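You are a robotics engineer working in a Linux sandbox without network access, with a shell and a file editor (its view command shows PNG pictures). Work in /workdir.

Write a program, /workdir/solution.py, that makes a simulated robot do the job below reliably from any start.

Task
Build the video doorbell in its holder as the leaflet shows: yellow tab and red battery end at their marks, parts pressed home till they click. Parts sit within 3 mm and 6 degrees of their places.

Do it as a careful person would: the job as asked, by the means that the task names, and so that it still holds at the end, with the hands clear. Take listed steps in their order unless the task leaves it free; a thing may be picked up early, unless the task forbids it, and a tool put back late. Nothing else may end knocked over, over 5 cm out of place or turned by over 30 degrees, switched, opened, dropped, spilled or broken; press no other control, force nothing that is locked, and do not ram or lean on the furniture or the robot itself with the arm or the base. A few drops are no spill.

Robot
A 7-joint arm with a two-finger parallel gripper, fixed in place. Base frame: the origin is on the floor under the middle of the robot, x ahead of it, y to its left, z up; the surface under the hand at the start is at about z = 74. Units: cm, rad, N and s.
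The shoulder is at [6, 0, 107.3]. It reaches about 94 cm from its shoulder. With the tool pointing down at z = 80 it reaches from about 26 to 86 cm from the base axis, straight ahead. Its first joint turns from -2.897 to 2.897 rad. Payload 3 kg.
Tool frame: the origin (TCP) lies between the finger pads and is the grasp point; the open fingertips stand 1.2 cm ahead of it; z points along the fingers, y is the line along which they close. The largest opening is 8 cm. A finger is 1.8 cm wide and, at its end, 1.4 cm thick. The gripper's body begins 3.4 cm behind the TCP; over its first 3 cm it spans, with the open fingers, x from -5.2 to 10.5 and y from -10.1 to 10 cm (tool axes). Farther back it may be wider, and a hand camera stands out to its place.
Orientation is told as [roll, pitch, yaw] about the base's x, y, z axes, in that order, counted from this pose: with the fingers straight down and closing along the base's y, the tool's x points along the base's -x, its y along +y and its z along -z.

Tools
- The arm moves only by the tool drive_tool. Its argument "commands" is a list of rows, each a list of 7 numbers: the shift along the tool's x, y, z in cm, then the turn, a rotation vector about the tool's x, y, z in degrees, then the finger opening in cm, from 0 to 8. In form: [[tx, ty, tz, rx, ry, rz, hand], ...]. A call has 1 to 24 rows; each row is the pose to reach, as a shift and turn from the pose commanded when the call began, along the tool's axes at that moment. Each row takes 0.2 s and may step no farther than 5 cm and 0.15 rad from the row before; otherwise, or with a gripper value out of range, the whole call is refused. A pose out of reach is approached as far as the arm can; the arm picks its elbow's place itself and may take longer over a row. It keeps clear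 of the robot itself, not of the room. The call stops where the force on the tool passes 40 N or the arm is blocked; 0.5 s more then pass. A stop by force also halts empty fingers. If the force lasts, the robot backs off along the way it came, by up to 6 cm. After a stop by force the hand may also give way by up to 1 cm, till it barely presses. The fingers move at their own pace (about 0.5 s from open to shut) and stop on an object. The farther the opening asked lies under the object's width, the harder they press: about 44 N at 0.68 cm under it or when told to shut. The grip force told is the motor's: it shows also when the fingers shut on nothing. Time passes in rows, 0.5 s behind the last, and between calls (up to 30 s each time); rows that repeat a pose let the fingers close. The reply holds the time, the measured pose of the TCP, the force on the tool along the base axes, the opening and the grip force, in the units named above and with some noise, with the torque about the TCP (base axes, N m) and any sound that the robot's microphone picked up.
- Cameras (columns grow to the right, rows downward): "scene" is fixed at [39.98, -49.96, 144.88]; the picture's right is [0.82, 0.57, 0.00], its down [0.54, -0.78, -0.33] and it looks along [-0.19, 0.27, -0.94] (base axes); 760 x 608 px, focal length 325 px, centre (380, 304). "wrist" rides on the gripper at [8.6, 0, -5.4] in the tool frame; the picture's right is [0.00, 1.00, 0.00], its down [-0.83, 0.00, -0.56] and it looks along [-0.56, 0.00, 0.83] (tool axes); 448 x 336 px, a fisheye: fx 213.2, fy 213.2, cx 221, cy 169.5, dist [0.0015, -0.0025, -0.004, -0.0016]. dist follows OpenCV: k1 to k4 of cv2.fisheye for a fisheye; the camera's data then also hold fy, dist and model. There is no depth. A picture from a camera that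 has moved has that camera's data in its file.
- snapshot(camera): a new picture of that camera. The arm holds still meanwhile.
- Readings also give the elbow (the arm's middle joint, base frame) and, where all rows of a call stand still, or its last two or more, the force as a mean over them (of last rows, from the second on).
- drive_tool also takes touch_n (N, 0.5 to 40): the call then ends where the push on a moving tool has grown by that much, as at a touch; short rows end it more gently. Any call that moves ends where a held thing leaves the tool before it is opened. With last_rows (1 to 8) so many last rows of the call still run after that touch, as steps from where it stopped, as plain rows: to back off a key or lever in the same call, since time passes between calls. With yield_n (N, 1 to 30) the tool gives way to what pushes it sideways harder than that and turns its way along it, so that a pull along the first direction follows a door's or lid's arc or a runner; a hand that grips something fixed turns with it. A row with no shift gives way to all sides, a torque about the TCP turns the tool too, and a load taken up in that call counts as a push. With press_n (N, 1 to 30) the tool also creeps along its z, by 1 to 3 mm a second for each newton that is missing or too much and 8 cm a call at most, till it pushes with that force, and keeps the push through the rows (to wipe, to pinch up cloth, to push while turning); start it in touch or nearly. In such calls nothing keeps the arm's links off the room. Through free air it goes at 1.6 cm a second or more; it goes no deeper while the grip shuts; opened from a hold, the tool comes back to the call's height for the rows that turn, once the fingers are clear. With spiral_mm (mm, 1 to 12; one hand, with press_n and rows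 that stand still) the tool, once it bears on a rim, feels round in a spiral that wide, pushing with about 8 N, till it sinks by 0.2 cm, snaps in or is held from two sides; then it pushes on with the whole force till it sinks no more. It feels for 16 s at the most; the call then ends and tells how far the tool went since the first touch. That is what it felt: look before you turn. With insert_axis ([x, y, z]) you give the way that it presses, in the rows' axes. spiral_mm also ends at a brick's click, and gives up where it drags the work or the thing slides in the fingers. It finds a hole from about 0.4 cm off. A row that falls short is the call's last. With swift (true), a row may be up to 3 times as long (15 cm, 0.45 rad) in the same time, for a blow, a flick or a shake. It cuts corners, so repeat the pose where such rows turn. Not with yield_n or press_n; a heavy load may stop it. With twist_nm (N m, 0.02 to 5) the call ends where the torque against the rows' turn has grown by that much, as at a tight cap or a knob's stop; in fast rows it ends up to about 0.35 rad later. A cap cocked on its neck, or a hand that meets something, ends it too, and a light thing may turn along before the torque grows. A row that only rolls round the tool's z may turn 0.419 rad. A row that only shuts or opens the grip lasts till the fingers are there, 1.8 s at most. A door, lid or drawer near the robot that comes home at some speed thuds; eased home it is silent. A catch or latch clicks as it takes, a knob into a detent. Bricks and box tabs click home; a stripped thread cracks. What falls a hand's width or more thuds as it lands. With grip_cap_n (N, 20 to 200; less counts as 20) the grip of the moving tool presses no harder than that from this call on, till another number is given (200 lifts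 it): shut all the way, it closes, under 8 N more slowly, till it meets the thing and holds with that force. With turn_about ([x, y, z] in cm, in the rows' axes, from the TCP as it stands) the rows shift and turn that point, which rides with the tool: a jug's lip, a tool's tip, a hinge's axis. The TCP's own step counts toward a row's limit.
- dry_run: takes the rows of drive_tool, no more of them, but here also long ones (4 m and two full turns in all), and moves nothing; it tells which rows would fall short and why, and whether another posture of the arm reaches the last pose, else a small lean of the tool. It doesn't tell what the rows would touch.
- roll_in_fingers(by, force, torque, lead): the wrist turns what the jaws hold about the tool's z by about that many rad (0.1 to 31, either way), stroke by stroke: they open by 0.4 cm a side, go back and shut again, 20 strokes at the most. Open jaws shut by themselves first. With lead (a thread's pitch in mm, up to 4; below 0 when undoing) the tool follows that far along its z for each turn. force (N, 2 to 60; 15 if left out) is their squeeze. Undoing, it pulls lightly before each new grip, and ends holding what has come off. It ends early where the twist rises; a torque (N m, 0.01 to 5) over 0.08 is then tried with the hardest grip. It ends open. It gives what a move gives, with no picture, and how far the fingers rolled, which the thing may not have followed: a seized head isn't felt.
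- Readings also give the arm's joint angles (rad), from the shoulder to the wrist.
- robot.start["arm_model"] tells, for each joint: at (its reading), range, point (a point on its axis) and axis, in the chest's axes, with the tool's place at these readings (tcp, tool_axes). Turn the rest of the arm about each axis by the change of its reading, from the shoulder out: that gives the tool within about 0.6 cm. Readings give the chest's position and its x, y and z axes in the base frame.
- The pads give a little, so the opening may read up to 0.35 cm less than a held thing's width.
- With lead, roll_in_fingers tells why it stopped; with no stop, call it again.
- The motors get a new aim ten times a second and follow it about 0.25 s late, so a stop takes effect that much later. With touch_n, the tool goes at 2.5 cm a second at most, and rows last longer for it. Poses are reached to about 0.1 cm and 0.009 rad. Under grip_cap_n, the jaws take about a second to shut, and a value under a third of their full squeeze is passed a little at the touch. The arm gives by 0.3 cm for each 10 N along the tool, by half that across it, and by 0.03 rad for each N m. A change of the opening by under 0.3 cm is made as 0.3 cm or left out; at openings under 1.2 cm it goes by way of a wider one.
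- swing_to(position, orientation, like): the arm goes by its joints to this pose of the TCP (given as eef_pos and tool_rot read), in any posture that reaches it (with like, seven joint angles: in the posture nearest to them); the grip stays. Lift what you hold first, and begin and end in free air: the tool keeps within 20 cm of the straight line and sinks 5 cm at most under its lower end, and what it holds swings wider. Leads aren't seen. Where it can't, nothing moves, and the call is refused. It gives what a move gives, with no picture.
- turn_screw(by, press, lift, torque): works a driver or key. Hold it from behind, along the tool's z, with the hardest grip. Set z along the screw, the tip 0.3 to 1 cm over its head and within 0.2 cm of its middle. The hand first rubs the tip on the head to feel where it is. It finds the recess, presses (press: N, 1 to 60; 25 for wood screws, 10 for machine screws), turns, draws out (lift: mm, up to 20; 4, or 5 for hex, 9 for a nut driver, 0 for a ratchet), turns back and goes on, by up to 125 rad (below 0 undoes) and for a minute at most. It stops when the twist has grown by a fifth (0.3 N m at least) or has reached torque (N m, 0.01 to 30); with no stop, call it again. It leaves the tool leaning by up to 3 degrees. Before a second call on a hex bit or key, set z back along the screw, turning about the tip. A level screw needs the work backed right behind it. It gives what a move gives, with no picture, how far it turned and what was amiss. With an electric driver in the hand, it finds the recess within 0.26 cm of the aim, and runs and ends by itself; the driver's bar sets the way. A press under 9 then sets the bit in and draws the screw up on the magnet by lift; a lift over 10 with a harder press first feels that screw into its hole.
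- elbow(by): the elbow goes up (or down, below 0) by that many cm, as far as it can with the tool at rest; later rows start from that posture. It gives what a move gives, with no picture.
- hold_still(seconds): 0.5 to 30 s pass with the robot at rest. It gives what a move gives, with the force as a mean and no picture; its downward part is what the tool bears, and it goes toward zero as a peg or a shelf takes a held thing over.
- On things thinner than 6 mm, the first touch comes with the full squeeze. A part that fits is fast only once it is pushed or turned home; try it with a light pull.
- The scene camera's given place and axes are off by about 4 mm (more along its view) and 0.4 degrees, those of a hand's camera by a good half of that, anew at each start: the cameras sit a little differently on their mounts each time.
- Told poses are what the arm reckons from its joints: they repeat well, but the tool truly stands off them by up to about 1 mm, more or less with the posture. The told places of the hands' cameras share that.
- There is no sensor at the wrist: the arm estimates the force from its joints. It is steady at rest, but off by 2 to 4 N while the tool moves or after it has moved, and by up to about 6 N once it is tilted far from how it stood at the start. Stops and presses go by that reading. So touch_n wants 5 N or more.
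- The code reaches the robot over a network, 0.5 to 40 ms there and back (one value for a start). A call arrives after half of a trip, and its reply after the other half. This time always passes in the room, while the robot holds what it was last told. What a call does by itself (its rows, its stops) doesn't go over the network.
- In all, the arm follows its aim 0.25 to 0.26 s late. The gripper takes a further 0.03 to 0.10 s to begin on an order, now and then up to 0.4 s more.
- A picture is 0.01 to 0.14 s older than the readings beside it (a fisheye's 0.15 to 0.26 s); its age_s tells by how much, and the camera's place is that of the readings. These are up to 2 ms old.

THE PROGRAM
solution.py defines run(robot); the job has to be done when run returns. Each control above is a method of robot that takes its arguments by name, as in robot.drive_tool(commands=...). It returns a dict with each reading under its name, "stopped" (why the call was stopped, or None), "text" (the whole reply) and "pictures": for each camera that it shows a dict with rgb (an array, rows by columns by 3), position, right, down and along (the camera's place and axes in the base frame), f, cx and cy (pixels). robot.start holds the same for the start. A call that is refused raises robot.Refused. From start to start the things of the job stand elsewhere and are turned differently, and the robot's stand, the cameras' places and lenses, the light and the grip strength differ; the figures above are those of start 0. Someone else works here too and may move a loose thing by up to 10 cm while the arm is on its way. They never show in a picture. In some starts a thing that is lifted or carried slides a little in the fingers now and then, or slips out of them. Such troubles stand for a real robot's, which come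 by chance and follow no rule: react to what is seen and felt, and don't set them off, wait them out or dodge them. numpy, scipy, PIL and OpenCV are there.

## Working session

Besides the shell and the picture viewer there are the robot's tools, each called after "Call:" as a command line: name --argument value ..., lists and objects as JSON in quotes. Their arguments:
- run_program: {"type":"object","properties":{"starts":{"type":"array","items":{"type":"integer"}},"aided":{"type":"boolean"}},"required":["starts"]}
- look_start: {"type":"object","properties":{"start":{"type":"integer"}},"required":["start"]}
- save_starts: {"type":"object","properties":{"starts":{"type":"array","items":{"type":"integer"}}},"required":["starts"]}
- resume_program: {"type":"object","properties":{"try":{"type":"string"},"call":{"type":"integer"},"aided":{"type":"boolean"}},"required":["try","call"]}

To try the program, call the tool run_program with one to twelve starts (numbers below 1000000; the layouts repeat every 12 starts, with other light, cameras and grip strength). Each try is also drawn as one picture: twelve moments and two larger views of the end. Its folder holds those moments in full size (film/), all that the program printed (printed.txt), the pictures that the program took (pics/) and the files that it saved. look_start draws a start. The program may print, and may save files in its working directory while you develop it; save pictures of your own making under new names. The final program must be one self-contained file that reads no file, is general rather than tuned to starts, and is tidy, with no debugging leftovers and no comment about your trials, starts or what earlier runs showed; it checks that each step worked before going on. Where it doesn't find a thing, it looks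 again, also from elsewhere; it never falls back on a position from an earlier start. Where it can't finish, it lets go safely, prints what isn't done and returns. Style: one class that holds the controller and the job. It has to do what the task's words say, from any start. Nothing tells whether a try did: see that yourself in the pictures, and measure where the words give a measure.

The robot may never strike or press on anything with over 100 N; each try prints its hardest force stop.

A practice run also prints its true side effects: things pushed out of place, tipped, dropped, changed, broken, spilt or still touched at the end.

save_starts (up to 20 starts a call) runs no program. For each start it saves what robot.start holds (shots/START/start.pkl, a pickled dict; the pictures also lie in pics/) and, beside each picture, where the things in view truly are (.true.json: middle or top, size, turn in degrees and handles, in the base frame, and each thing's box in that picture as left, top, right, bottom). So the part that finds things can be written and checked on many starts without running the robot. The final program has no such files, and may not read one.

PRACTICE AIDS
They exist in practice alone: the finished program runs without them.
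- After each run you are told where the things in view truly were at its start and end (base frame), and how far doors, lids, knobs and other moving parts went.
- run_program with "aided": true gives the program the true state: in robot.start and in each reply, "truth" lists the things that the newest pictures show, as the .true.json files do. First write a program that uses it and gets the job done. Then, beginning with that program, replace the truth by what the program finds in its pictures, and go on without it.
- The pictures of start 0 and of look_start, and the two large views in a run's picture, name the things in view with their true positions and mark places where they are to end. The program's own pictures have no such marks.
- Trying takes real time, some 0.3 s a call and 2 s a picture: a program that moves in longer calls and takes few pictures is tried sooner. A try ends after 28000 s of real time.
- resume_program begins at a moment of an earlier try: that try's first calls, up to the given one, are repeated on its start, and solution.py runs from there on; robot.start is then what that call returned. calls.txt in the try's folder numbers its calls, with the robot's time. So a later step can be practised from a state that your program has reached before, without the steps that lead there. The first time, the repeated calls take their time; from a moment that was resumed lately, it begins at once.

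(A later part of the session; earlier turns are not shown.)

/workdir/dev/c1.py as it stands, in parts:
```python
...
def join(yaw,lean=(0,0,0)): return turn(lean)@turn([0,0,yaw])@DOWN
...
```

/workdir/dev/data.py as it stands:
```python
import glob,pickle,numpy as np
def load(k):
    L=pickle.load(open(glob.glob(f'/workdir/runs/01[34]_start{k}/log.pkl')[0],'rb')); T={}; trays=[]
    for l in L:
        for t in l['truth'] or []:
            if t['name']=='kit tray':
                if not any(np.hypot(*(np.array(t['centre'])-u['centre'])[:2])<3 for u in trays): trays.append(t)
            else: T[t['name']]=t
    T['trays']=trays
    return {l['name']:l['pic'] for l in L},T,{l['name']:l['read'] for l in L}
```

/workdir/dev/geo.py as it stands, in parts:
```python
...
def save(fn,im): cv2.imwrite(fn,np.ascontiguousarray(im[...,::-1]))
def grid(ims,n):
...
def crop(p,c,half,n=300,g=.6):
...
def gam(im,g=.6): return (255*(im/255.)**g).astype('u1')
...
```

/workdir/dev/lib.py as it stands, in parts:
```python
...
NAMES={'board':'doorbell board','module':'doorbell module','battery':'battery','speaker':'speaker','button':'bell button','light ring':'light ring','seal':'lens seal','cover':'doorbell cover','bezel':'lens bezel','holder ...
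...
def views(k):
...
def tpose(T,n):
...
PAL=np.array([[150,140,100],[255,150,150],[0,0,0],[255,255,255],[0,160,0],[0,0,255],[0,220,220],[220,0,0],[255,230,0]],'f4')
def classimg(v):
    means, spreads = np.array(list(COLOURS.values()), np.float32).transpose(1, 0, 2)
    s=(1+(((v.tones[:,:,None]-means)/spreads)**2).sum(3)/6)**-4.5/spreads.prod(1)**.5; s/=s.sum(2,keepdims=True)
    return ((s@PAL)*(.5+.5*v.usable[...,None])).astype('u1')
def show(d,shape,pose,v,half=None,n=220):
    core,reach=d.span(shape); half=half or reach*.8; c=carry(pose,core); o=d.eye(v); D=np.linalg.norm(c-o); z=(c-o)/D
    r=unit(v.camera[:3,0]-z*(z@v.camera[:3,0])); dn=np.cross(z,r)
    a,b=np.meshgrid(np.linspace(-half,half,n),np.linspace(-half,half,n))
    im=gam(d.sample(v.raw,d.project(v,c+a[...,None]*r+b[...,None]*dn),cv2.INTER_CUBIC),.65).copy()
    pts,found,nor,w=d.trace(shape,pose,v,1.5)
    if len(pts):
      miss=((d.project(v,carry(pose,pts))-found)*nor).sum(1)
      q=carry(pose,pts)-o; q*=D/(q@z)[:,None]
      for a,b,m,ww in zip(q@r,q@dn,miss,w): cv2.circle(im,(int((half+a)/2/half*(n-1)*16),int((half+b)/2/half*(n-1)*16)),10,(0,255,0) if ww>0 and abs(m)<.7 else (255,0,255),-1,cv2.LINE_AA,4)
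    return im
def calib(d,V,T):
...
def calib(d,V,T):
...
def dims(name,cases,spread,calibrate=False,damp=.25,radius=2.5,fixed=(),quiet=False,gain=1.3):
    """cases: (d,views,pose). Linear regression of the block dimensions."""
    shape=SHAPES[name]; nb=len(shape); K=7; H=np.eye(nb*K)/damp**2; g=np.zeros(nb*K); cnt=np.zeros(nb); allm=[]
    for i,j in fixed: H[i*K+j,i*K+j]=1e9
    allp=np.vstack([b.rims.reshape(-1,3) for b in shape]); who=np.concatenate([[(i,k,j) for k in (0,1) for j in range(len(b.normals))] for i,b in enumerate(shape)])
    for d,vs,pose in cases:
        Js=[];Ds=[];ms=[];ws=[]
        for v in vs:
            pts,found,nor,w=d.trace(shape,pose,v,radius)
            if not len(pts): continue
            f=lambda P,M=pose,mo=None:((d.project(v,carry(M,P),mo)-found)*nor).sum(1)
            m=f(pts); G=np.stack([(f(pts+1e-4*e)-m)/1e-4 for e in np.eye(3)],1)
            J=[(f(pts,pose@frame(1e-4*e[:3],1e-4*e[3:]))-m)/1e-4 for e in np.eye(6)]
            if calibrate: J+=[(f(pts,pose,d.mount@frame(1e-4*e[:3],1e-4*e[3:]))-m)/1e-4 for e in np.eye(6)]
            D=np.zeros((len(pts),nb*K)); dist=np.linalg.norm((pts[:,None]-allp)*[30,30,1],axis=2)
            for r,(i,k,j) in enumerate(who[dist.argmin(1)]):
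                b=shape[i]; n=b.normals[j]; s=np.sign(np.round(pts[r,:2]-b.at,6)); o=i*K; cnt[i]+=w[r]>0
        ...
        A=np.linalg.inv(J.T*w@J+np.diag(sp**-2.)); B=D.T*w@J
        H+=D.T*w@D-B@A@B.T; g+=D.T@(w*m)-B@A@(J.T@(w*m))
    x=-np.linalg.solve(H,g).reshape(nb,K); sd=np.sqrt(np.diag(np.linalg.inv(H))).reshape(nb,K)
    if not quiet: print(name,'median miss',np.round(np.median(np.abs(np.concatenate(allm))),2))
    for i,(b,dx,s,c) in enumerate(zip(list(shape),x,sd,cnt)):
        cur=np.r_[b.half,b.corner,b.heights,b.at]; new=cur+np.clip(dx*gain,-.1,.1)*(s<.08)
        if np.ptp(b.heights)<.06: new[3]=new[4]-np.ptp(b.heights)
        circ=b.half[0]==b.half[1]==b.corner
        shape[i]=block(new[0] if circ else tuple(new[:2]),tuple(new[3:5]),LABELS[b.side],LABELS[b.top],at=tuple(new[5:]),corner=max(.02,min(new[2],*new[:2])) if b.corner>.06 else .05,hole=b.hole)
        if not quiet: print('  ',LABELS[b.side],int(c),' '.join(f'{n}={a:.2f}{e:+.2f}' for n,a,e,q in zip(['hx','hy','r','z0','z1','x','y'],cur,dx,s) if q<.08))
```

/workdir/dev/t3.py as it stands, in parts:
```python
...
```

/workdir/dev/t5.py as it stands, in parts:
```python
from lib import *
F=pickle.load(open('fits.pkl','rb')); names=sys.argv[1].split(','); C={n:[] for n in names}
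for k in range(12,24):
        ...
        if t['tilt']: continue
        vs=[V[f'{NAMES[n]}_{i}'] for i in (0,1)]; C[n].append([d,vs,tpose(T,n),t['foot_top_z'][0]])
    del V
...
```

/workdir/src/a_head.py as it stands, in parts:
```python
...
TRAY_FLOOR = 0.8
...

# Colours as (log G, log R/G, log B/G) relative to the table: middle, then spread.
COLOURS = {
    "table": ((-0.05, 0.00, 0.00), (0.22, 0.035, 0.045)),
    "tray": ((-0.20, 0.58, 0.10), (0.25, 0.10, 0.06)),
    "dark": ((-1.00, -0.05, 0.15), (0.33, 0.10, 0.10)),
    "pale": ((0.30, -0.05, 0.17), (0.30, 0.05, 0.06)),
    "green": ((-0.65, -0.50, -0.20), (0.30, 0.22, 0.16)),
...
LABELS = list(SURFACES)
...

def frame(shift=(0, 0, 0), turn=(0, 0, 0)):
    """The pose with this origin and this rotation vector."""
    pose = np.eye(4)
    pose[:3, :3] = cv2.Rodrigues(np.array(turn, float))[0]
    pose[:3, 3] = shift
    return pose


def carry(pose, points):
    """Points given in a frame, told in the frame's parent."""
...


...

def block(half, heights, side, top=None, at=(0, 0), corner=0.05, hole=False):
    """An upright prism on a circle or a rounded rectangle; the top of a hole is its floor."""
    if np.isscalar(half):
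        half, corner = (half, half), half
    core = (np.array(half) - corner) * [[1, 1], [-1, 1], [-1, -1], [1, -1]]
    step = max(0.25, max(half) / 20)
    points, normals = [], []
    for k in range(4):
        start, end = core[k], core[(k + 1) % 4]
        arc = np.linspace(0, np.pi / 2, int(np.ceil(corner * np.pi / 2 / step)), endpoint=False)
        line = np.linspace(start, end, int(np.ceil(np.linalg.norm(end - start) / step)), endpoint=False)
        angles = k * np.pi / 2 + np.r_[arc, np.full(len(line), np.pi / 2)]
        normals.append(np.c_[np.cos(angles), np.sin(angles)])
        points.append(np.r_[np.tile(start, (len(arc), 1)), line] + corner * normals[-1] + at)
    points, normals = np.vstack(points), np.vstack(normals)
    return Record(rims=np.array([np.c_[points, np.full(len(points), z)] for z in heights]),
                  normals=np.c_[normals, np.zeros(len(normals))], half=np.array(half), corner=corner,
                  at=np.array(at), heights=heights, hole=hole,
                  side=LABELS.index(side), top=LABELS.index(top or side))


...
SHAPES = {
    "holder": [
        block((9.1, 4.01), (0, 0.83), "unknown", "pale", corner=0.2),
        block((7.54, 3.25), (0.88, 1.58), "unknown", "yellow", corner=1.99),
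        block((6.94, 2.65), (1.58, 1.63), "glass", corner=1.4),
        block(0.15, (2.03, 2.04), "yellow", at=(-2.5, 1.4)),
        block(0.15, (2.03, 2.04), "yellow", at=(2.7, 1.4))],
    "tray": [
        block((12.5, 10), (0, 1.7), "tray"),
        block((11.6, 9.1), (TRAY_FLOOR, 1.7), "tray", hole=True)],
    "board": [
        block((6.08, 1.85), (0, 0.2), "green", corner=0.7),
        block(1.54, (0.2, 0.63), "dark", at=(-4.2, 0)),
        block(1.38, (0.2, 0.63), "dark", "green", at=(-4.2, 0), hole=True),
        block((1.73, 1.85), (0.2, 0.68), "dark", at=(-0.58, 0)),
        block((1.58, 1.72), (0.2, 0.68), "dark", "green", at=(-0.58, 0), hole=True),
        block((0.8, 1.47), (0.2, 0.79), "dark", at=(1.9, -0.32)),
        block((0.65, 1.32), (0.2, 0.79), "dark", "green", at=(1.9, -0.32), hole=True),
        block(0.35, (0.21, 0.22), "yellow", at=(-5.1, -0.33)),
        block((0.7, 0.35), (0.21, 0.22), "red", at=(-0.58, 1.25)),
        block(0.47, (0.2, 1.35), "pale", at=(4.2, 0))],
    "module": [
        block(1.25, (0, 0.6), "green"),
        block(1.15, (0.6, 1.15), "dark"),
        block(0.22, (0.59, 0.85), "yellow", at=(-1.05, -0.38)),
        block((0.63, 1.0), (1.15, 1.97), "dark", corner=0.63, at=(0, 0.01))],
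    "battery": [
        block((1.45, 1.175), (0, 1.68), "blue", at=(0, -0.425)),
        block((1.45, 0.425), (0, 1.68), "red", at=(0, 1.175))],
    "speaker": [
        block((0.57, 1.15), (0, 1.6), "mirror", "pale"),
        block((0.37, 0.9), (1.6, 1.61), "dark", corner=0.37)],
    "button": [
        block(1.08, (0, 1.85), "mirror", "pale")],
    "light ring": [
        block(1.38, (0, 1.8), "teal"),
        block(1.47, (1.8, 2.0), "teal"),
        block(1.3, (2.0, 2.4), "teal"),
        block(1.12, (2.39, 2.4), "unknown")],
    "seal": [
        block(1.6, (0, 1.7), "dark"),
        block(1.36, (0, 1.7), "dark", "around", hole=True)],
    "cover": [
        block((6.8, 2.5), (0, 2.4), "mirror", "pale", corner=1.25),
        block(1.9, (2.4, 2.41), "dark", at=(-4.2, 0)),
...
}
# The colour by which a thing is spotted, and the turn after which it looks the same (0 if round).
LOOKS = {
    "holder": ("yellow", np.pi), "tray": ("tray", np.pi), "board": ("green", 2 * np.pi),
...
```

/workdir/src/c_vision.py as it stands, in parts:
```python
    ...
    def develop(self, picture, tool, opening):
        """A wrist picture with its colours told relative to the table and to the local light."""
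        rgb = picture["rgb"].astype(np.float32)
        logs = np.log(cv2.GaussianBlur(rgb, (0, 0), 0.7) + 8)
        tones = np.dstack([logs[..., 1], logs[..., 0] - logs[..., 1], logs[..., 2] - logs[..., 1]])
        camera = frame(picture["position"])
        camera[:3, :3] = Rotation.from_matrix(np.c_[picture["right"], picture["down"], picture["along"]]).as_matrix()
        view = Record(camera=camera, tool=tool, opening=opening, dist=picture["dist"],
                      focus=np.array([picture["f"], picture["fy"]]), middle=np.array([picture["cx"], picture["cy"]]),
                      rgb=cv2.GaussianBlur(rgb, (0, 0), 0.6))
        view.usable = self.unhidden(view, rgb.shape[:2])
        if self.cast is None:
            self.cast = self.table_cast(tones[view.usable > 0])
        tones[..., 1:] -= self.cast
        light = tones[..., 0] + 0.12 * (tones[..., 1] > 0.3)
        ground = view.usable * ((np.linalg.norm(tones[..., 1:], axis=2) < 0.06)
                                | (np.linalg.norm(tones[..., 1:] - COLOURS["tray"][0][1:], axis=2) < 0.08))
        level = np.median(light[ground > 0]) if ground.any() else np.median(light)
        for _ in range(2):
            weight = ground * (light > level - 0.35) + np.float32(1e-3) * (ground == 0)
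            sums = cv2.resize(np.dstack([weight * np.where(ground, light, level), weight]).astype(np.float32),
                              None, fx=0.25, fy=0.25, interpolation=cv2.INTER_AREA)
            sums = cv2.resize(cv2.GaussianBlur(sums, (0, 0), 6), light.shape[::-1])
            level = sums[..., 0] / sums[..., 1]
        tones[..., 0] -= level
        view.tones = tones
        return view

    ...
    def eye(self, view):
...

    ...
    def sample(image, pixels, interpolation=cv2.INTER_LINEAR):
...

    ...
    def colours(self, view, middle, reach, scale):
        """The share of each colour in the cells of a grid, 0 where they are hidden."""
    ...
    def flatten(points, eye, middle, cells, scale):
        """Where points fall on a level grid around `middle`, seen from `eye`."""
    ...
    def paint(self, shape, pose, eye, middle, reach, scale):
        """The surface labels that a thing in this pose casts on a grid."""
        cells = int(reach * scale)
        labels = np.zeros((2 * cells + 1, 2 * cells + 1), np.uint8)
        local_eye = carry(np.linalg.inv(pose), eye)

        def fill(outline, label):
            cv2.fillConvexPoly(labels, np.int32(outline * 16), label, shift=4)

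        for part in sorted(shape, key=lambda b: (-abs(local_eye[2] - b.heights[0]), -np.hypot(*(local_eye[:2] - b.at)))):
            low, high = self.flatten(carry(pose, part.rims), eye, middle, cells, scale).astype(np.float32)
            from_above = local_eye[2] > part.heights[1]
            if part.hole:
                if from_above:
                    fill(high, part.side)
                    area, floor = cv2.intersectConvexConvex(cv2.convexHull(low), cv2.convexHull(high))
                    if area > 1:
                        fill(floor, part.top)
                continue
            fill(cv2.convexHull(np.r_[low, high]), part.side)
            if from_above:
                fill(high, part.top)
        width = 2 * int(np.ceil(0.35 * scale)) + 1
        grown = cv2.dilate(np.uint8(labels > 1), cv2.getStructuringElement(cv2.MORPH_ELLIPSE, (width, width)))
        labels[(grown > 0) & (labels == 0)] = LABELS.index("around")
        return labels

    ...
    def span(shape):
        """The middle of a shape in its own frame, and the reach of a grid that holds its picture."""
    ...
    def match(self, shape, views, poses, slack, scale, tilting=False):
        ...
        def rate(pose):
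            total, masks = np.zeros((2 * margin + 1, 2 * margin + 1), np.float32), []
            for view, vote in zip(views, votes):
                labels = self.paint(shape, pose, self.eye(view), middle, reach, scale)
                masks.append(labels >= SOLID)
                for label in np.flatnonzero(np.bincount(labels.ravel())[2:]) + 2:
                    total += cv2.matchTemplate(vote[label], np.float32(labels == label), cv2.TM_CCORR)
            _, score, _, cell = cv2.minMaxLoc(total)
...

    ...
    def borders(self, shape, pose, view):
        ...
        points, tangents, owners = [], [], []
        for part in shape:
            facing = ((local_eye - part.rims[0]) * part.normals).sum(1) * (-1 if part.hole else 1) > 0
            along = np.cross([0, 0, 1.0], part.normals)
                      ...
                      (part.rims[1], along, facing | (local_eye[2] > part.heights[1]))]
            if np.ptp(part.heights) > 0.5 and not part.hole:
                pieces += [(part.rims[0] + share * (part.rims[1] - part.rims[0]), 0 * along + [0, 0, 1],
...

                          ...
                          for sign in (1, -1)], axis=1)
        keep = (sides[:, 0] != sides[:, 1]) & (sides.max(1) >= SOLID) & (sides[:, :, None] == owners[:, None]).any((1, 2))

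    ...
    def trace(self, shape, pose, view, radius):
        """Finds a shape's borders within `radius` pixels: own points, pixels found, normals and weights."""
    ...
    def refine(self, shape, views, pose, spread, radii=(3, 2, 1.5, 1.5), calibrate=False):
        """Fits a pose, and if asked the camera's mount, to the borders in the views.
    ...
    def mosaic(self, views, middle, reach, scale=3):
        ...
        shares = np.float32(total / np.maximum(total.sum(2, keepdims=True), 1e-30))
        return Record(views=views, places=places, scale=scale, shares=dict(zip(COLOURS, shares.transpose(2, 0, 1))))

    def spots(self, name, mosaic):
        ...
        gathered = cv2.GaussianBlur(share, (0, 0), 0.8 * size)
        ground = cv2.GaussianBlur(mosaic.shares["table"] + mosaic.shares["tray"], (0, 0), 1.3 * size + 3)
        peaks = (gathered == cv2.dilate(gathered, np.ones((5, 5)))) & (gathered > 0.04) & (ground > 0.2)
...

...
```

View /workdir/v/a.png

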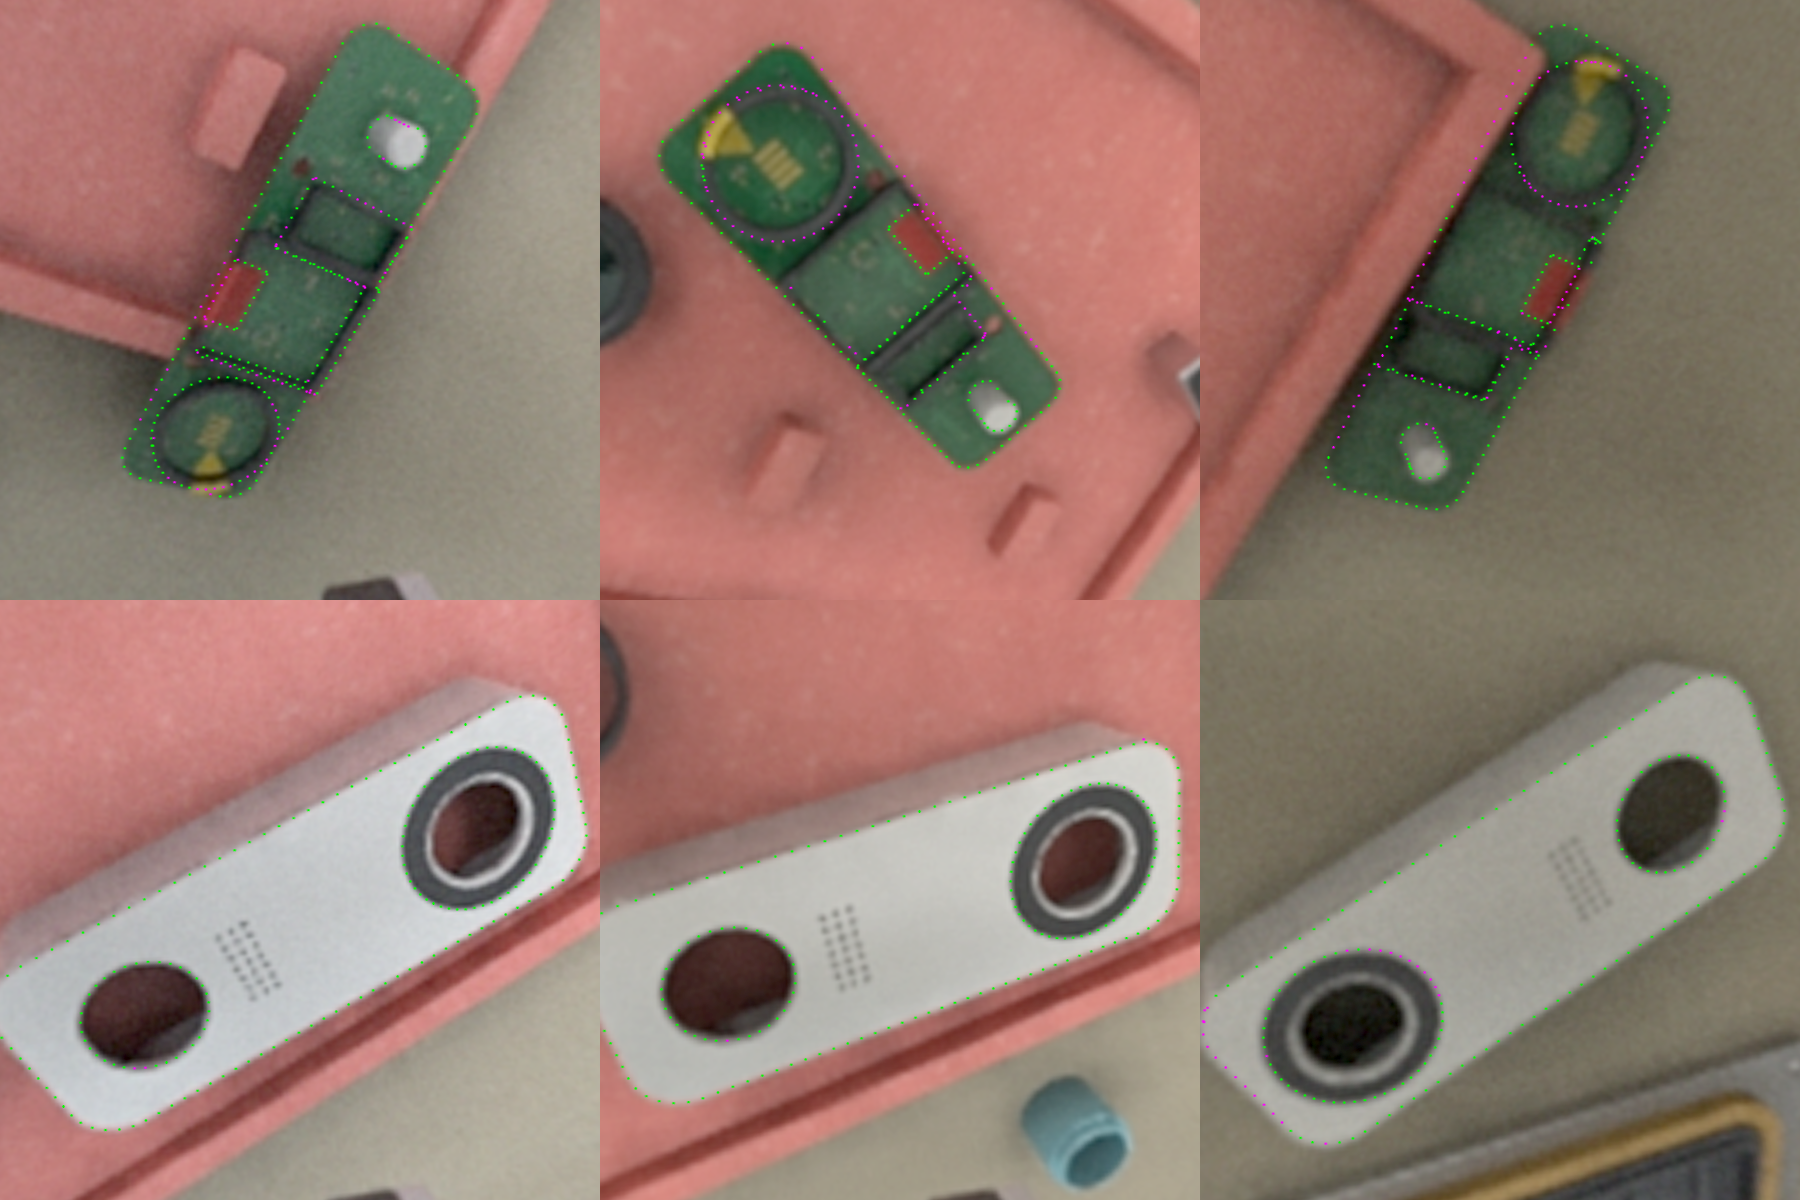

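```bash
cd /workdir/dev; cat > t1.py <<'E'
from geo import *
ims=[]
for r in (4,5,6):
    L=pickle.load(open(f'../runs/00{r}_start1/log.pkl','rb')); print(r,sorted(set((l['name'] or '').rsplit('_',1)[0] for l in L)))
    for l in L:
        if l['name'] and 'module' in l['name']: ims.append(crop(l['pic'],[48.3,-.7,75],2,250,g=.55))
L=pickle.load(open(f'../runs/009_start1/log.pkl','rb'))
for l in L:
    if l['name'] in('doorbell module_grip','doorbell module_held','doorbell module_over'): ims.append(cv2.resize(gam(l['pic']['rgb'][180:270,176:266],.55),(250,250),interpolation=cv2.INTER_CUBIC))
save('../v/a.png',grid(ims[-16:],8))
E
python t1.py
```

```text
4 ['battery', 'bell button', 'doorbell board', 'doorbell cover', 'doorbell module', 'doorbell shell', 'leaf0', 'leaf1', 'leaf2', 'lens bezel', 'lens seal', 'light ring', 'speaker']
5 ['bell button', 'doorbell cover', 'doorbell module', 'doorbell shell', 'lens bezel']
6 ['battery', 'bell button', 'doorbell board', 'doorbell cover', 'doorbell module', 'doorbell shell', 'lens bezel', 'lens seal', 'light ring', 'speaker']
```

View /workdir/v/a.png

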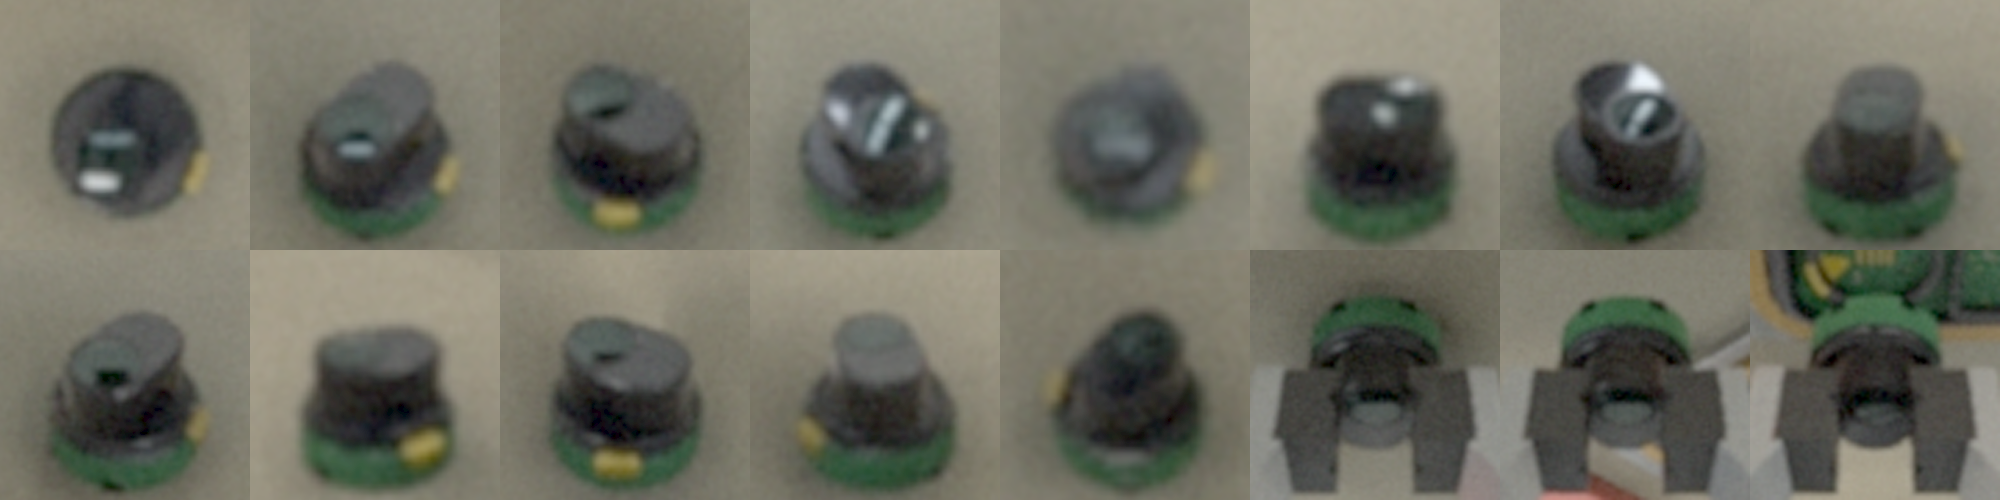

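```bash
cd /workdir/dev; python - <<'E'
s=open('../src/a_head.py').read()
s=s.replace('''corner=0.05, hole=False):
    """An upright prism on a circle or a rounded rectangle; the top of a hole is its floor."""
    if np.isscalar''','''corner=0.05, hole=None):
    """An upright prism on a circle or a rounded rectangle.

    `hole` is (wall thickness, height of the floor, surface of the floor).
    """
    if np.isscalar''')
s=s.replace('''    points, normals = np.vstack(points), np.vstack(normals)
    return Record(''','''    points, normals = np.vstack(points), np.vstack(normals)
    if hole:
        wall, depth, floor = hole
        hole = block(np.subtract(half, wall), (depth, heights[1]), side, floor, at, max(corner - wall, 0.05))
    return Record(''')
a=s.index('    "tray": [\n'); b=s.index('}\n# The colour by')
s=s[:a]+'''    "tray": [
        block((12.5, 10), (0, 1.7), "tray", hole=(0.9, TRAY_FLOOR, "tray"))],
    "board": [
        block((6.09, 1.9), (0, 0.19), "green", corner=0.74),
        block(1.56, (0.2, 0.6), "dark", at=(-4.2, 0), hole=(0.2, 0.2, "green")),
        block((1.72, 1.87), (0.2, 0.6), "dark", at=(-0.6, 0), hole=(0.18, 0.2, "green")),
        block((0.8, 1.45), (0.2, 0.7), "dark", at=(1.9, -0.33), hole=(0.18, 0.2, "green")),
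        block(0.45, (0.2, 1.33), "pale", at=(4.2, 0)),
        block((0.81, 0.44), (0.24, 0.25), "red", at=(-0.6, 1.31)),
        block(0.3, (0.4, 0.41), "yellow", at=(-5.4, -0.45))],
    "module": [
        block(1.26, (0, 0.8), "green"),
        block(1.24, (0.8, 1.0), "dark"),
        block(0.28, (0.81, 1.0), "yellow", at=(-1.04, -0.43)),
        block((0.7, 1.07), (1.0, 1.93), "dark", "glass", corner=0.7)],
    "battery": [
        block((1.43, 1.17), (0, 1.67), "blue", at=(0, -0.42)),
        block((1.43, 0.42), (0, 1.67), "red", at=(0, 1.17))],
    "speaker": [
        block((0.54, 1.11), (0, 1.58), "mirror", "pale"),
        block((0.38, 0.92), (1.62, 1.63), "dark", corner=0.38)],
    "button": [
        block(1.02, (0, 1.89), "mirror", "pale")],
    "light ring": [
        block(1.45, (0, 1.95), "teal"),
        block(1.3, (1.95, 2.45), "teal"),
        block(1.12, (2.45, 2.46), "unknown")],
    "seal": [
        block(1.59, (0, 1.65), "dark", hole=(0.24, 0, "around"))],
    "cover": [
        block((6.79, 2.49), (0, 2.39), "mirror", "pale", corner=1.2),
        block(1.92, (2.42, 2.43), "dark", at=(-4.2, 0)),
        block(1.38, (2.42, 2.43), "unknown", at=(-4.2, 0)),
        block(1.36, (2.36, 2.37), "unknown", at=(4.2, 0))],
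    "bezel": [
        block(1.66, (0.35, 1.08), "dark", "glass")],
'''+s[b:]
open('../src/a_head.py','w').write(s)
s=open('../src/c_vision.py').read()
a=s.index("        for part in sorted(shape"); b=s.index("        width = 2 * int(")
s=s[:a]+'''        def rims(part):
            return self.flatten(carry(pose, part.rims), eye, middle, cells, scale).astype(np.float32)

        for part in sorted(shape, key=lambda b: (-abs(local_eye[2] - b.heights[0]), -np.hypot(*(local_eye[:2] - b.at)))):
            low, high = rims(part)
            fill(cv2.convexHull(np.r_[low, high]), part.side)
            if local_eye[2] > part.heights[1]:
                fill(high, part.top)
            if part.hole and not part.heights[0] < local_eye[2] < part.heights[1]:
                low, high = (cv2.convexHull(rim) for rim in rims(part.hole))
                area, floor = cv2.intersectConvexConvex(low, high)
                if area > 1:
                    fill(floor, part.hole.top)
'''+s[b:]
s=s.replace('''        for part in shape:
            facing = ((local_eye - part.rims[0]) * part.normals).sum(1) * (-1 if part.hole else 1) > 0''','''        for part, sign in [(part, 1) for part in shape] + [(part.hole, -1) for part in shape if part.hole]:
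            facing = sign * ((local_eye - part.rims[0]) * part.normals).sum(1) > 0''').replace("> 0.5 and not part.hole:","> 0.5 and sign > 0:")
open('../src/c_vision.py','w').write(s)
s=open('lib.py').read()
s=s.replace("shape=SHAPES[name]; nb","shape=SHAPES[name]+[b.hole for b in SHAPES[name] if b.hole]; nb").replace("d.trace(shape,pose,v,radius)","d.trace(SHAPES[name],pose,v,radius)")
s=s.replace(",hole=b.hole)\n",")\n        shape[i].hole=b.hole; b.__dict__.update(shape[i].__dict__)\n").replace("print('  ',LABELS[b.side]","print('  ',i,LABELS[b.side]")
open('lib.py','w').write(s)
E
python t5.py "module,light ring,seal"; cp ../v/a.png ../v/b.png; python t5.py board
cat > t6.py <<'E'
from lib import *
F=pickle.load(open('fits.pkl','rb')); D={}
for k in range(12,24):
    d,V,T=views(k); hp,_=calib(d,V,T)
    for n in NAMES:
        t=T[NAMES[n]]
        if t['tilt']: continue
        vs=[V[f'{NAMES[n]}_{i}'] for i in (0,1)] if n!='holder' else [V['holder_2'],V['survey_7']]
        p=d.refine(SHAPES[n],vs,tpose(T,n),[.5,.5,.003,.003,.003,.03],radii=(4,3,2,1.5))[0]
        core,reach=d.span(SHAPES[n]); mid=carry(p,core)
        for v in vs:
            lab=d.paint(SHAPES[n],p,d.eye(v),mid,reach,20); px=d.grid(v,mid,reach,20); tn=d.sample(v.tones,px); us=d.sample(v.usable,px)>.99; sh=d.colours(v,mid,reach,20)
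            for l in np.unique(lab):
                m=(cv2.erode(np.uint8(lab==l),np.ones((3,3)))>0)&us
                if m.sum()>5 and l>0: D.setdefault((n,LABELS[l]),[]).append(np.c_[tn[m],sh[m]][::3])
C=list(COLOURS)
for key,v in D.items():
    v=np.vstack(v); q=np.percentile(v[:,:3],[10,50,90],axis=0); m=v[:,3:].mean(0)
    print(f'{key[0][:8]:8s} {key[1]:7s}',' | '.join('%5.2f %5.2f %5.2f'%tuple(q[:,i]) for i in range(3)),' '.join(f'{C[i]}{m[i]*100:.0f}' for i in np.argsort(-m) if m[i]>.04))
E
python t6.py
```

```text
module median miss 0.47
   0 green 635 hx=1.27+0.00 z0=0.07+0.01 z1=0.96+0.01
   1 dark 528 hx=1.25-0.00 z0=0.90-0.00
   2 yellow 29 hx=0.31-0.01 z0=0.48-0.04 z1=1.03+0.02 x=-0.89+0.02 y=-0.37+0.01
   3 dark 699 hx=0.66-0.00 hy=1.01-0.00 r=0.66+0.01 z1=2.02+0.00
light ring median miss 0.34
   0 teal 947 hx=1.46-0.00 z0=0.15-0.00 z1=1.91+0.00
   1 teal 111 hx=1.34+0.01
   2 unknown 533 hx=1.12+0.00 z1=2.48+0.00
seal median miss 0.29
   0 dark 1436 hx=1.58+0.00 z0=0.04-0.00 z1=1.62-0.00
   1 dark 800 hx=1.34+0.01 z0=0.20-0.02 z1=1.15-0.02
board median miss 0.36
   0 green 1329 hx=6.09+0.00 hy=1.91+0.00 r=0.73+0.00 z1=0.17-0.00
   1 dark 667 hx=1.60-0.00 z0=0.27-0.01 z1=0.58+0.01 x=-4.17+0.00 y=-0.00-0.00
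   2 dark 145 hx=1.59+0.00 hy=1.74-0.01 z1=0.67+0.02 x=-0.62-0.01 y=-0.05+0.00
   3 dark 12 hx=0.72+0.01 z1=0.49+0.05 x=1.80-0.03
   4 pale 303 hx=0.45-0.00 z0=0.27-0.00 z1=1.31+0.00 x=4.18-0.00 y=-0.02+0.00
   5 red 334 hx=0.81-0.00 hy=0.42-0.00 z1=0.22-0.00 x=-0.60-0.00 y=1.28-0.00
   6 yellow 0 
   7 dark 502 hx=1.28+0.00 z1=0.31-0.00 x=-4.19+0.00 y=-0.02-0.00
   8 dark 1 
   9 dark 0 
board    around  -0.75 -0.21 -0.03 | -0.04  0.13  0.58 | -0.03  0.02  0.10 tray40 table40 red6 dark6
board    dark    -1.35 -0.90 -0.60 | -0.36 -0.17  0.10 | -0.09  0.08  0.15 dark60 green26
board    pale    -0.28  0.19  0.51 | -0.16 -0.07 -0.05 |  0.06  0.13  0.15 pale76 dark7 green6 teal6
board    green   -0.62 -0.36 -0.14 | -0.62 -0.44 -0.19 | -0.25 -0.13  0.01 green85 teal6
board    red     -1.02 -0.81 -0.55 |  0.52  0.86  1.03 | -0.04  0.05  0.13 red83 tray14
board    yellow  -0.89 -0.18  0.19 |  0.07  0.10  0.13 | -1.06 -0.83 -0.56 yellow98
module   around  -0.32 -0.17 -0.03 | -0.04 -0.01  0.01 | -0.02  0.00  0.04 table85 tray8
module   dark    -1.85 -1.29 -0.79 | -0.18 -0.06  0.01 |  0.04  0.16  0.27 dark88 green6
module   glass   -0.98 -0.68 -0.47 | -0.24 -0.11 -0.05 |  0.11  0.17  0.22 dark73 teal12 green5 pale5
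module   green   -0.83 -0.60 -0.39 | -0.54 -0.39 -0.18 | -0.26 -0.19 -0.11 green94
module   yellow  -1.27 -0.50 -0.06 | -0.03  0.04  0.09 | -0.48 -0.20  0.12 yellow47 dark29 green15 table7
battery  around  -0.62 -0.25 -0.08 | -0.03  0.31  0.62 |  0.00  0.09  0.18 tray42 table33 red8 pale7 dark5
battery  blue    -0.68 -0.22  0.12 | -0.49 -0.34  0.04 |  0.43  0.64  0.70 blue89 teal5
battery  red     -1.00 -0.66 -0.49 |  0.68  0.95  1.05 | -0.00  0.08  0.25 red91 tray8
speaker  around  -0.55 -0.20 -0.03 | -0.02  0.00  0.57 | -0.01  0.02  0.10 table66 tray23 dark4
speaker  mirror  -0.55 -0.39 -0.25 | -0.02  0.01  0.56 | -0.00  0.03  0.11 table58 tray21 dark10 red5
speaker  dark    -0.96 -0.87 -0.62 | -0.09 -0.07 -0.05 |  0.17  0.20  0.22 dark93
speaker  pale    -0.26 -0.01  0.25 | -0.07 -0.05  0.12 |  0.12  0.16  0.19 pale74 dark9 table5 yellow4
light ri unknown -1.30 -0.85 -0.45 | -0.57 -0.43 -0.04 |  0.10  0.23  0.26 teal45 dark26 blue14 green12
light ri around  -0.42 -0.14  0.00 | -0.08 -0.03  0.54 |  0.00  0.04  0.13 table55 tray23 pale10 dark4
light ri teal    -0.36 -0.07  0.16 | -0.47 -0.38 -0.12 |  0.14  0.21  0.24 teal82 dark5 pale5
seal     around  -0.95 -0.45 -0.05 | -0.05 -0.01  0.02 | -0.00  0.03  0.06 table47 dark39 tray7
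seal     dark    -1.93 -1.35 -0.82 | -0.08 -0.04  0.03 |  0.07  0.15  0.21 dark94
cover    unknown -1.86 -1.23 -0.07 | -0.04  0.38  0.58 |  0.05  0.11  0.16 red41 dark30 pale14 tray7
cover    around  -0.48 -0.25 -0.03 |  0.29  0.52  0.59 |  0.08  0.11  0.13 tray86 table7
cover    mirror  -0.11  0.06  0.25 |  0.09  0.20  0.29 |  0.11  0.13  0.15 yellow36 tray25 pale18 dark9
cover    dark    -0.89 -0.67 -0.24 | -0.09 -0.08 -0.06 |  0.16  0.19  0.22 dark73 pale19 teal5
cover    pale     0.42  0.55  0.67 | -0.07 -0.06 -0.04 |  0.15  0.16  0.17 pale97
bezel    around  -0.48 -0.24 -0.07 | -0.02 -0.00  0.55 | -0.00  0.02  0.11 table68 tray23
bezel    dark    -1.23 -1.03 -0.78 | -0.04 -0.00  0.43 |  0.03  0.09  0.15 dark75 red12 tray7
bezel    glass   -1.05 -0.79 -0.52 | -0.26 -0.13 -0.04 |  0.12  0.16  0.20 dark72 teal14 green7
holder   around  -0.31 -0.13  0.01 | -0.05 -0.02 -0.00 |  0.02  0.05  0.10 table69 pale21 dark5
holder   glass   -0.96 -0.66 -0.41 | -0.11 -0.09  0.01 |  0.09  0.23  0.25 dark76 pale7 teal5
holder   pale     0.06  0.29  0.54 | -0.09 -0.07 -0.04 |  0.14  0.18  0.22 pale94
holder   yellow  -0.05  0.06  0.18 |  0.10  0.16  0.18 | -0.32 -0.24 -0.09 yellow91 table7
button   around  -0.46 -0.19  0.00 | -0.03 -0.00  0.56 | -0.01  0.02  0.11 table67 tray19 pale6
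button   mirror  -0.52 -0.35 -0.16 | -0.03  0.00  0.58 | -0.01  0.02  0.11 table62 tray17 pale7 dark7
button   pale     0.22  0.41  0.78 | -0.09 -0.08 -0.07 |  0.16  0.18  0.22 pale96
holder   unknown -0.19 -0.09  0.06 | -0.04  0.04  0.09 | -0.08  0.02  0.09 table64 pale16 yellow13
```

```bash
cd /workdir/dev; python - <<'E'
s=open('../src/a_head.py').read()
a=s.index('# Colours as'); b=s.index('\n\ndef frame(')
s=s[:a]+'''# Colours as (log G, log R/G, log B/G) relative to the lit table: name, middle and spread.
TRAY_TONE = (-0.2, 0.57, 0.1)
COLOURS = [
    ("ground", (-0.08, 0.0, 0.0), (0.2, 0.03, 0.04)),
    ("ground", (-0.7, -0.02, 0.02), (0.3, 0.035, 0.04)),
    ("tray", TRAY_TONE, (0.22, 0.06, 0.04)),
    ("tray", (-0.9, 0.57, 0.11), (0.4, 0.1, 0.06)),
    ("blend", (-0.1, 0.27, 0.09), (0.3, 0.12, 0.06)),
    ("dark", (-1.1, -0.07, 0.17), (0.4, 0.07, 0.06)),
    ("pale", (0.3, -0.07, 0.16), (0.3, 0.04, 0.045)),
    ("green", (-0.45, -0.44, -0.15), (0.25, 0.17, 0.1)),
    ("blue", (-0.25, -0.3, 0.6), (0.3, 0.2, 0.12)),
    ("teal", (-0.15, -0.4, 0.22), (0.35, 0.1, 0.05)),
    ("red", (-0.72, 0.95, 0.09), (0.22, 0.12, 0.09)),
    ("yellow", (0.05, 0.16, -0.24), (0.2, 0.05, 0.08)),
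    ("yellow", (-0.2, 0.08, -0.65), (0.4, 0.08, 0.22)),
]
HUES, MEANS, SPREADS = (np.array(column) for column in zip(*COLOURS))
# How much a pixel of some colour speaks for a surface; colours not named count as -1, a blend as 0.
SURFACES = {
    "nothing": dict.fromkeys(HUES, 0),
    "vague": dict.fromkeys(HUES, 0),            # not even its border can be relied on
    "unknown": dict.fromkeys(HUES, 0),
    "around": {"ground": 0, "tray": 0, "red": -0.3},
    "mirror": {"pale": 0.3, "ground": 0, "tray": 0, "red": 0, "dark": -0.2},
    "tray": {"tray": 1, "red": 0.7, "dark": 0, "pale": 0, "green": 0, "blue": 0, "teal": 0},
    "dark": {"dark": 1, "green": 0, "pale": -0.5},
    "glass": {"dark": 1, "teal": 0.7, "green": 0.3, "pale": 0},
    "pale": {"pale": 1, "dark": -0.5},
    "green": {"green": 1, "dark": 0, "yellow": 0, "teal": 0},
    "blue": {"blue": 1, "pale": 0, "teal": 0},
    "teal": {"teal": 1},
    "red": {"red": 1, "tray": -0.2},
    "yellow": {"yellow": 2, "green": -0.5},
    "print": {"pale": 1, "dark": 0.3, "green": 0.3, "blue": 0.3, "teal": 0.3},
}
LABELS = list(SURFACES)
VAGUE, AROUND, SOLID = (LABELS.index(name) for name in ("vague", "around", "tray"))
VOTES = np.float32([[{"blend": 0, **votes}.get(hue, -1) for votes in SURFACES.values()] for hue in HUES])
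'''+s[b:]
s=s.replace("(wall thickness, height of the floor, surface of the floor)","(wall thickness, height of its floor)")
s=s.replace('''        wall, depth, floor = hole
        hole = block(np.subtract(half, wall), (depth, heights[1]), side, floor, at, max(corner - wall, 0.05))''','''        wall, floor = hole
        hole = block(np.subtract(half, wall), (floor, heights[1]), side, top, at, max(corner - wall, 0.05))''')
a=s.index('    "tray": [\n'); b=s.index('    "battery": [\n')
s=s[:a]+'''    "tray": [
        block((11.6, 9.1), (-0.01, TRAY_FLOOR), "tray"),
        block((12.5, 10), (0, 1.7), "tray", hole=(0.9, TRAY_FLOOR))],
    "board": [
        block((6.09, 1.91), (0, 0.18), "green", corner=0.73),
        block((0.81, 0.44), (0.18, 0.19), "red", at=(-0.6, 1.3)),
        block(1.59, (0.2, 0.58), "dark", at=(-4.2, 0)),
        block(1.3, (0.58, 0.59), "vague", at=(-4.2, 0)),
        block((1.73, 1.9), (0.2, 0.63), "vague", at=(-0.6, 0), hole=(0.18, 0.2)),
        block((0.8, 1.47), (0.2, 0.75), "vague", at=(1.9, -0.33), hole=(0.18, 0.2)),
        block(0.45, (0.2, 1.32), "pale", at=(4.2, 0))],
    "module": [
        block(1.26, (0, 0.85), "green"),
        block(1.24, (0.85, 1.0), "dark"),
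        block(0.25, (0.86, 0.95), "yellow", at=(-1.05, -0.42)),
        block((0.68, 1.04), (1.0, 1.97), "dark", corner=0.68),
        block((0.5, 0.85), (1.97, 1.98), "vague", corner=0.5)],
'''+s[b:]
s=s.replace('''        block(1.59, (0, 1.65), "dark", hole=(0.24, 0, "around"))''','''        block(1.3, (-0.02, -0.01), "around"),
        block(1.58, (0, 1.63), "dark", hole=(0.22, 0))''').replace('(2.45, 2.46), "unknown"','(2.47, 2.48), "unknown"').replace('1.3, (1.95, 2.45)','1.32, (1.92, 2.45)').replace('1.45, (0, 1.95)','1.46, (0, 1.92)')
open('../src/a_head.py','w').write(s)
s=open('../src/c_vision.py').read()
s=s.replace('COLOURS["tray"][0][1:]','TRAY_TONE[1:]')
s=s.replace('''        means, spreads = np.array(list(COLOURS.values()), np.float32).transpose(1, 0, 2)
        shares = (1 + (((tones[:, :, None] - means) / spreads) ** 2).sum(3) / 6) ** -4.5 / spreads.prod(1) ** 0.5
        return shares / shares.sum(2, keepdims=True) * self.sample(view.usable, pixels)[..., None]''','''        distances = tones ** 2 @ SPREADS.T ** -2 - 2 * tones @ (MEANS / SPREADS ** 2).T + ((MEANS / SPREADS) ** 2).sum(1)
        shares = (1 + distances / 6) ** -4.5 / SPREADS.prod(1) ** 0.5
        return np.float32(shares / shares.sum(2, keepdims=True)) * self.sample(view.usable, pixels)[..., None]''')
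s=s.replace('''            low, high = rims(part)
''','''            low, high = rims(part)
            beneath = labels.copy() if part.hole else None
''').replace('''                if area > 1:
                    fill(floor, part.hole.top)''','''                if area > 1:
                    gap = cv2.fillConvexPoly(np.zeros_like(labels), np.int32(floor * 16), 1, shift=4)
                    np.copyto(labels, beneath, where=gap > 0)''')
s=s.replace("np.uint8(labels > 1)","np.uint8(labels > 0)").replace('= LABELS.index("around")','= AROUND').replace("np.bincount(labels.ravel())[2:]) + 2","np.bincount(labels.ravel())[AROUND:]) + AROUND")
s=s.replace("        keep = (sides[:, 0] != sides[:, 1]) & (sides.max(1) >= SOLID) & (sides[:, :, None] == owners[:, None]).any((1, 2))","""        keep = ((sides[:, 0] != sides[:, 1]) & (sides.max(1) >= SOLID) & (sides != VAGUE).all(1)
                & (sides[:, :, None] == owners[:, None]).any((1, 2)))""")
s=s.replace("shares=dict(zip(COLOURS, shares.transpose(2, 0, 1))))","\n                      shares={hue: shares[..., HUES == hue].sum(2) for hue in HUES})").replace('shares["table"]','shares["ground"]').replace(", \n",",\n")
open('../src/c_vision.py','w').write(s)
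s=open('lib.py').read()
a=s.index('PAL=');b=s.index('def show(')
s=s[:a]+'''PAL=np.array([[150,140,100],[110,100,70],[255,150,150],[200,110,110],[255,0,255],[0,0,0],[255,255,255],[0,160,0],[0,0,255],[0,220,220],[220,0,0],[230,170,0],[255,255,0]],'f4')
def classimg(v):
    s=(1+(((v.tones[:,:,None]-MEANS)/SPREADS)**2).sum(3)/6)**-4.5/SPREADS.prod(1)**.5; s/=s.sum(2,keepdims=True)
    return ((s@PAL)*(.5+.5*v.usable[...,None])).astype('u1')
'''+s[b:]
open('lib.py','w').write(s)
E
time python t3.py
```

```text
board
  agr   0.61  0.59  0.56  0.59  0.66  0.68  0.55  0.58  0.63  0.64  0.57  0.68
  sup   0.84  0.80  0.79  0.88  0.85  0.89  0.85  0.85  0.86  0.85  0.70  0.83
  xy    0.20  0.15  0.13  0.14  0.20  0.09  0.17  0.18  0.12  0.16  0.30  0.22
  z     0.03 -0.02  0.06  0.01  0.07  0.01  0.00  0.02  0.03 -0.08 -0.46  0.02
  tilt     0     1     1    -0     1     0     0     0     0    -0    -1     0
  yaw     -0     0     0    -1     0    -0     0    -0    -0    -0     1     0
module
  agr   0.47  0.52  0.51  0.53  0.49  0.57  0.20  0.51  0.46  0.56  0.55  0.47
  sup   0.72  0.66  0.71  0.77  0.73  0.76  0.86  0.75  0.73  0.84  0.81  0.77
  xy    0.11  0.05  0.09  0.13  0.17  0.12  0.16  0.14  0.21  0.12  0.14  0.26
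  z     0.06 -0.03 -0.04 -0.04 -0.06 -0.01 -0.04 -0.00 -0.07 -0.04  0.11  0.09
  tilt     1     1     3     3     2     2     1     0     7     2     1     3
  yaw     -1    -4     2    -2    -8    -3    -5    -3     3   -11    -2    -1
battery
  agr   0.68  0.72  0.76  0.75  0.85  0.84  0.85  0.75  0.86  0.85  0.68  0.85
  sup   0.84  0.90  0.89  0.81  0.98  0.86  0.88  0.95  0.89  0.92  0.89  0.88
  xy    0.07  0.07  0.12  0.18  0.24  0.14  0.12  0.17  0.17  0.22  0.17  0.15
  z     0.02 -0.03  0.02  0.07 -0.03 -0.01  0.09 -0.00 -0.09  0.01  0.06 -0.05
  tilt     1     1     1     4     2     1     3     1     2     2     2     1
  yaw     -0    -0     0    -0     0     1     1     0     1    -1    -0    -0
speaker
  agr   0.42  0.48  0.59  0.48  0.59  0.63  0.60  0.51  0.60  0.43  0.33  0.55
  sup   0.92  0.86  0.89  0.77  0.91  0.90  0.91  0.84  0.90  0.90  0.93  0.92
  xy    0.07  0.20  0.18  0.13  0.22  0.16  0.15  0.08  0.20  0.19  0.19  0.31
  z    -0.01 -0.01  0.03 -0.00  0.02 -0.01  0.02 -0.14 -0.02  0.11  0.04  0.04
  tilt     1     6     6     1     2     1     5     4     6     2     6     5
  yaw     -0     1    -1     0     1     1    -1    -0     1     1     1     1
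button
  agr   0.70  0.89  0.77  0.86  0.85  0.84  0.85  0.88  0.86  0.56  0.85  0.83
  sup   0.70  0.94  0.94  0.94  0.89  0.83  0.94  0.94  0.94  0.78  0.95  0.98
  xy    0.91  0.07  0.05  0.27  0.21  0.13  0.08  0.11  0.24  0.16  0.28  0.21
  z    -0.46 -0.02  0.05  0.07 -0.04 -0.01 -0.05 -0.07 -0.06 -0.10  0.02  0.07
  tilt     3     4     4     5     7     5     3     6     7    -9     9     4
light ring
  agr   0.26  0.44  0.45  0.21  0.55  0.42  0.43  0.20  0.50  0.54  0.54  0.29
  sup   0.85  0.68  0.77  0.81  0.45  0.58  0.66  0.89  0.78  0.44  0.74  0.72
  xy    0.09  0.09  0.10  0.14  0.19  0.15  0.14  0.08  0.17  0.23  0.19  0.25
  z    -0.04 -0.03 -0.07  0.04  0.50 -0.03  0.03  0.04 -0.03  0.30 -0.05  0.04
  tilt     1     0     1     1    48     1     1     2     1    37     0     2
seal
  agr   0.51  0.03  0.36  0.49  0.41  0.46  0.49  0.55  0.56  0.55  0.52  0.40
  sup   0.78  0.86  0.79  0.85  0.87  0.86  0.87  0.85  0.84  0.79  0.85  0.74
  xy    0.13  0.08  0.11  0.20  0.11  0.14  0.04  0.14  0.16  0.09  0.22  0.17
  z    -0.00  0.01 -0.08  0.06 -0.08 -0.05  0.06  0.04 -0.01 -0.01  0.06  0.05
  tilt     3     4     5     3     5     6     3     3     5     5     4     7
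cover
  agr   0.86  0.85  0.82  0.86  0.87  0.83  0.84  0.84  0.82  0.80  0.86  0.79
  sup   0.99  0.98  0.93  0.93  0.96  0.96  0.89  0.90  0.93  0.96  0.97  0.90
  xy    0.07  0.07  0.11  0.25  0.16  0.15  0.08  0.18  0.19  0.16  0.11  0.21
  z    -0.02 -0.01 -0.01 -0.01  0.04 -0.00 -0.00 -0.01 -0.10 -0.06  0.04  0.08
  tilt     0     0     1     1     0     0     0     0     0     1     0     1
  yaw     -0    -0    -1     0    -1     0    -0    -0     0    -1    -0     0
bezel
  agr   0.66  0.61  0.63  0.67  0.63  0.66  0.68  0.71  0.69  0.69  0.64  0.66
  sup   0.94  0.85  0.90  0.96  0.92  0.99  0.97  0.97  0.94  0.90  0.97  0.95
  xy    0.13  0.11  0.13  0.13  0.21  0.07  0.12  0.16  0.15  0.18  0.07  0.18
  z     0.04 -0.02  0.05  0.02 -0.00 -0.02 -0.01 -0.03  0.02 -0.05  0.05  0.04
  tilt     2     2     3     2     1     2     3     1     2     4     3     2
real	0m50.140s
user	0m49.836s
sys	0m0.663s
```

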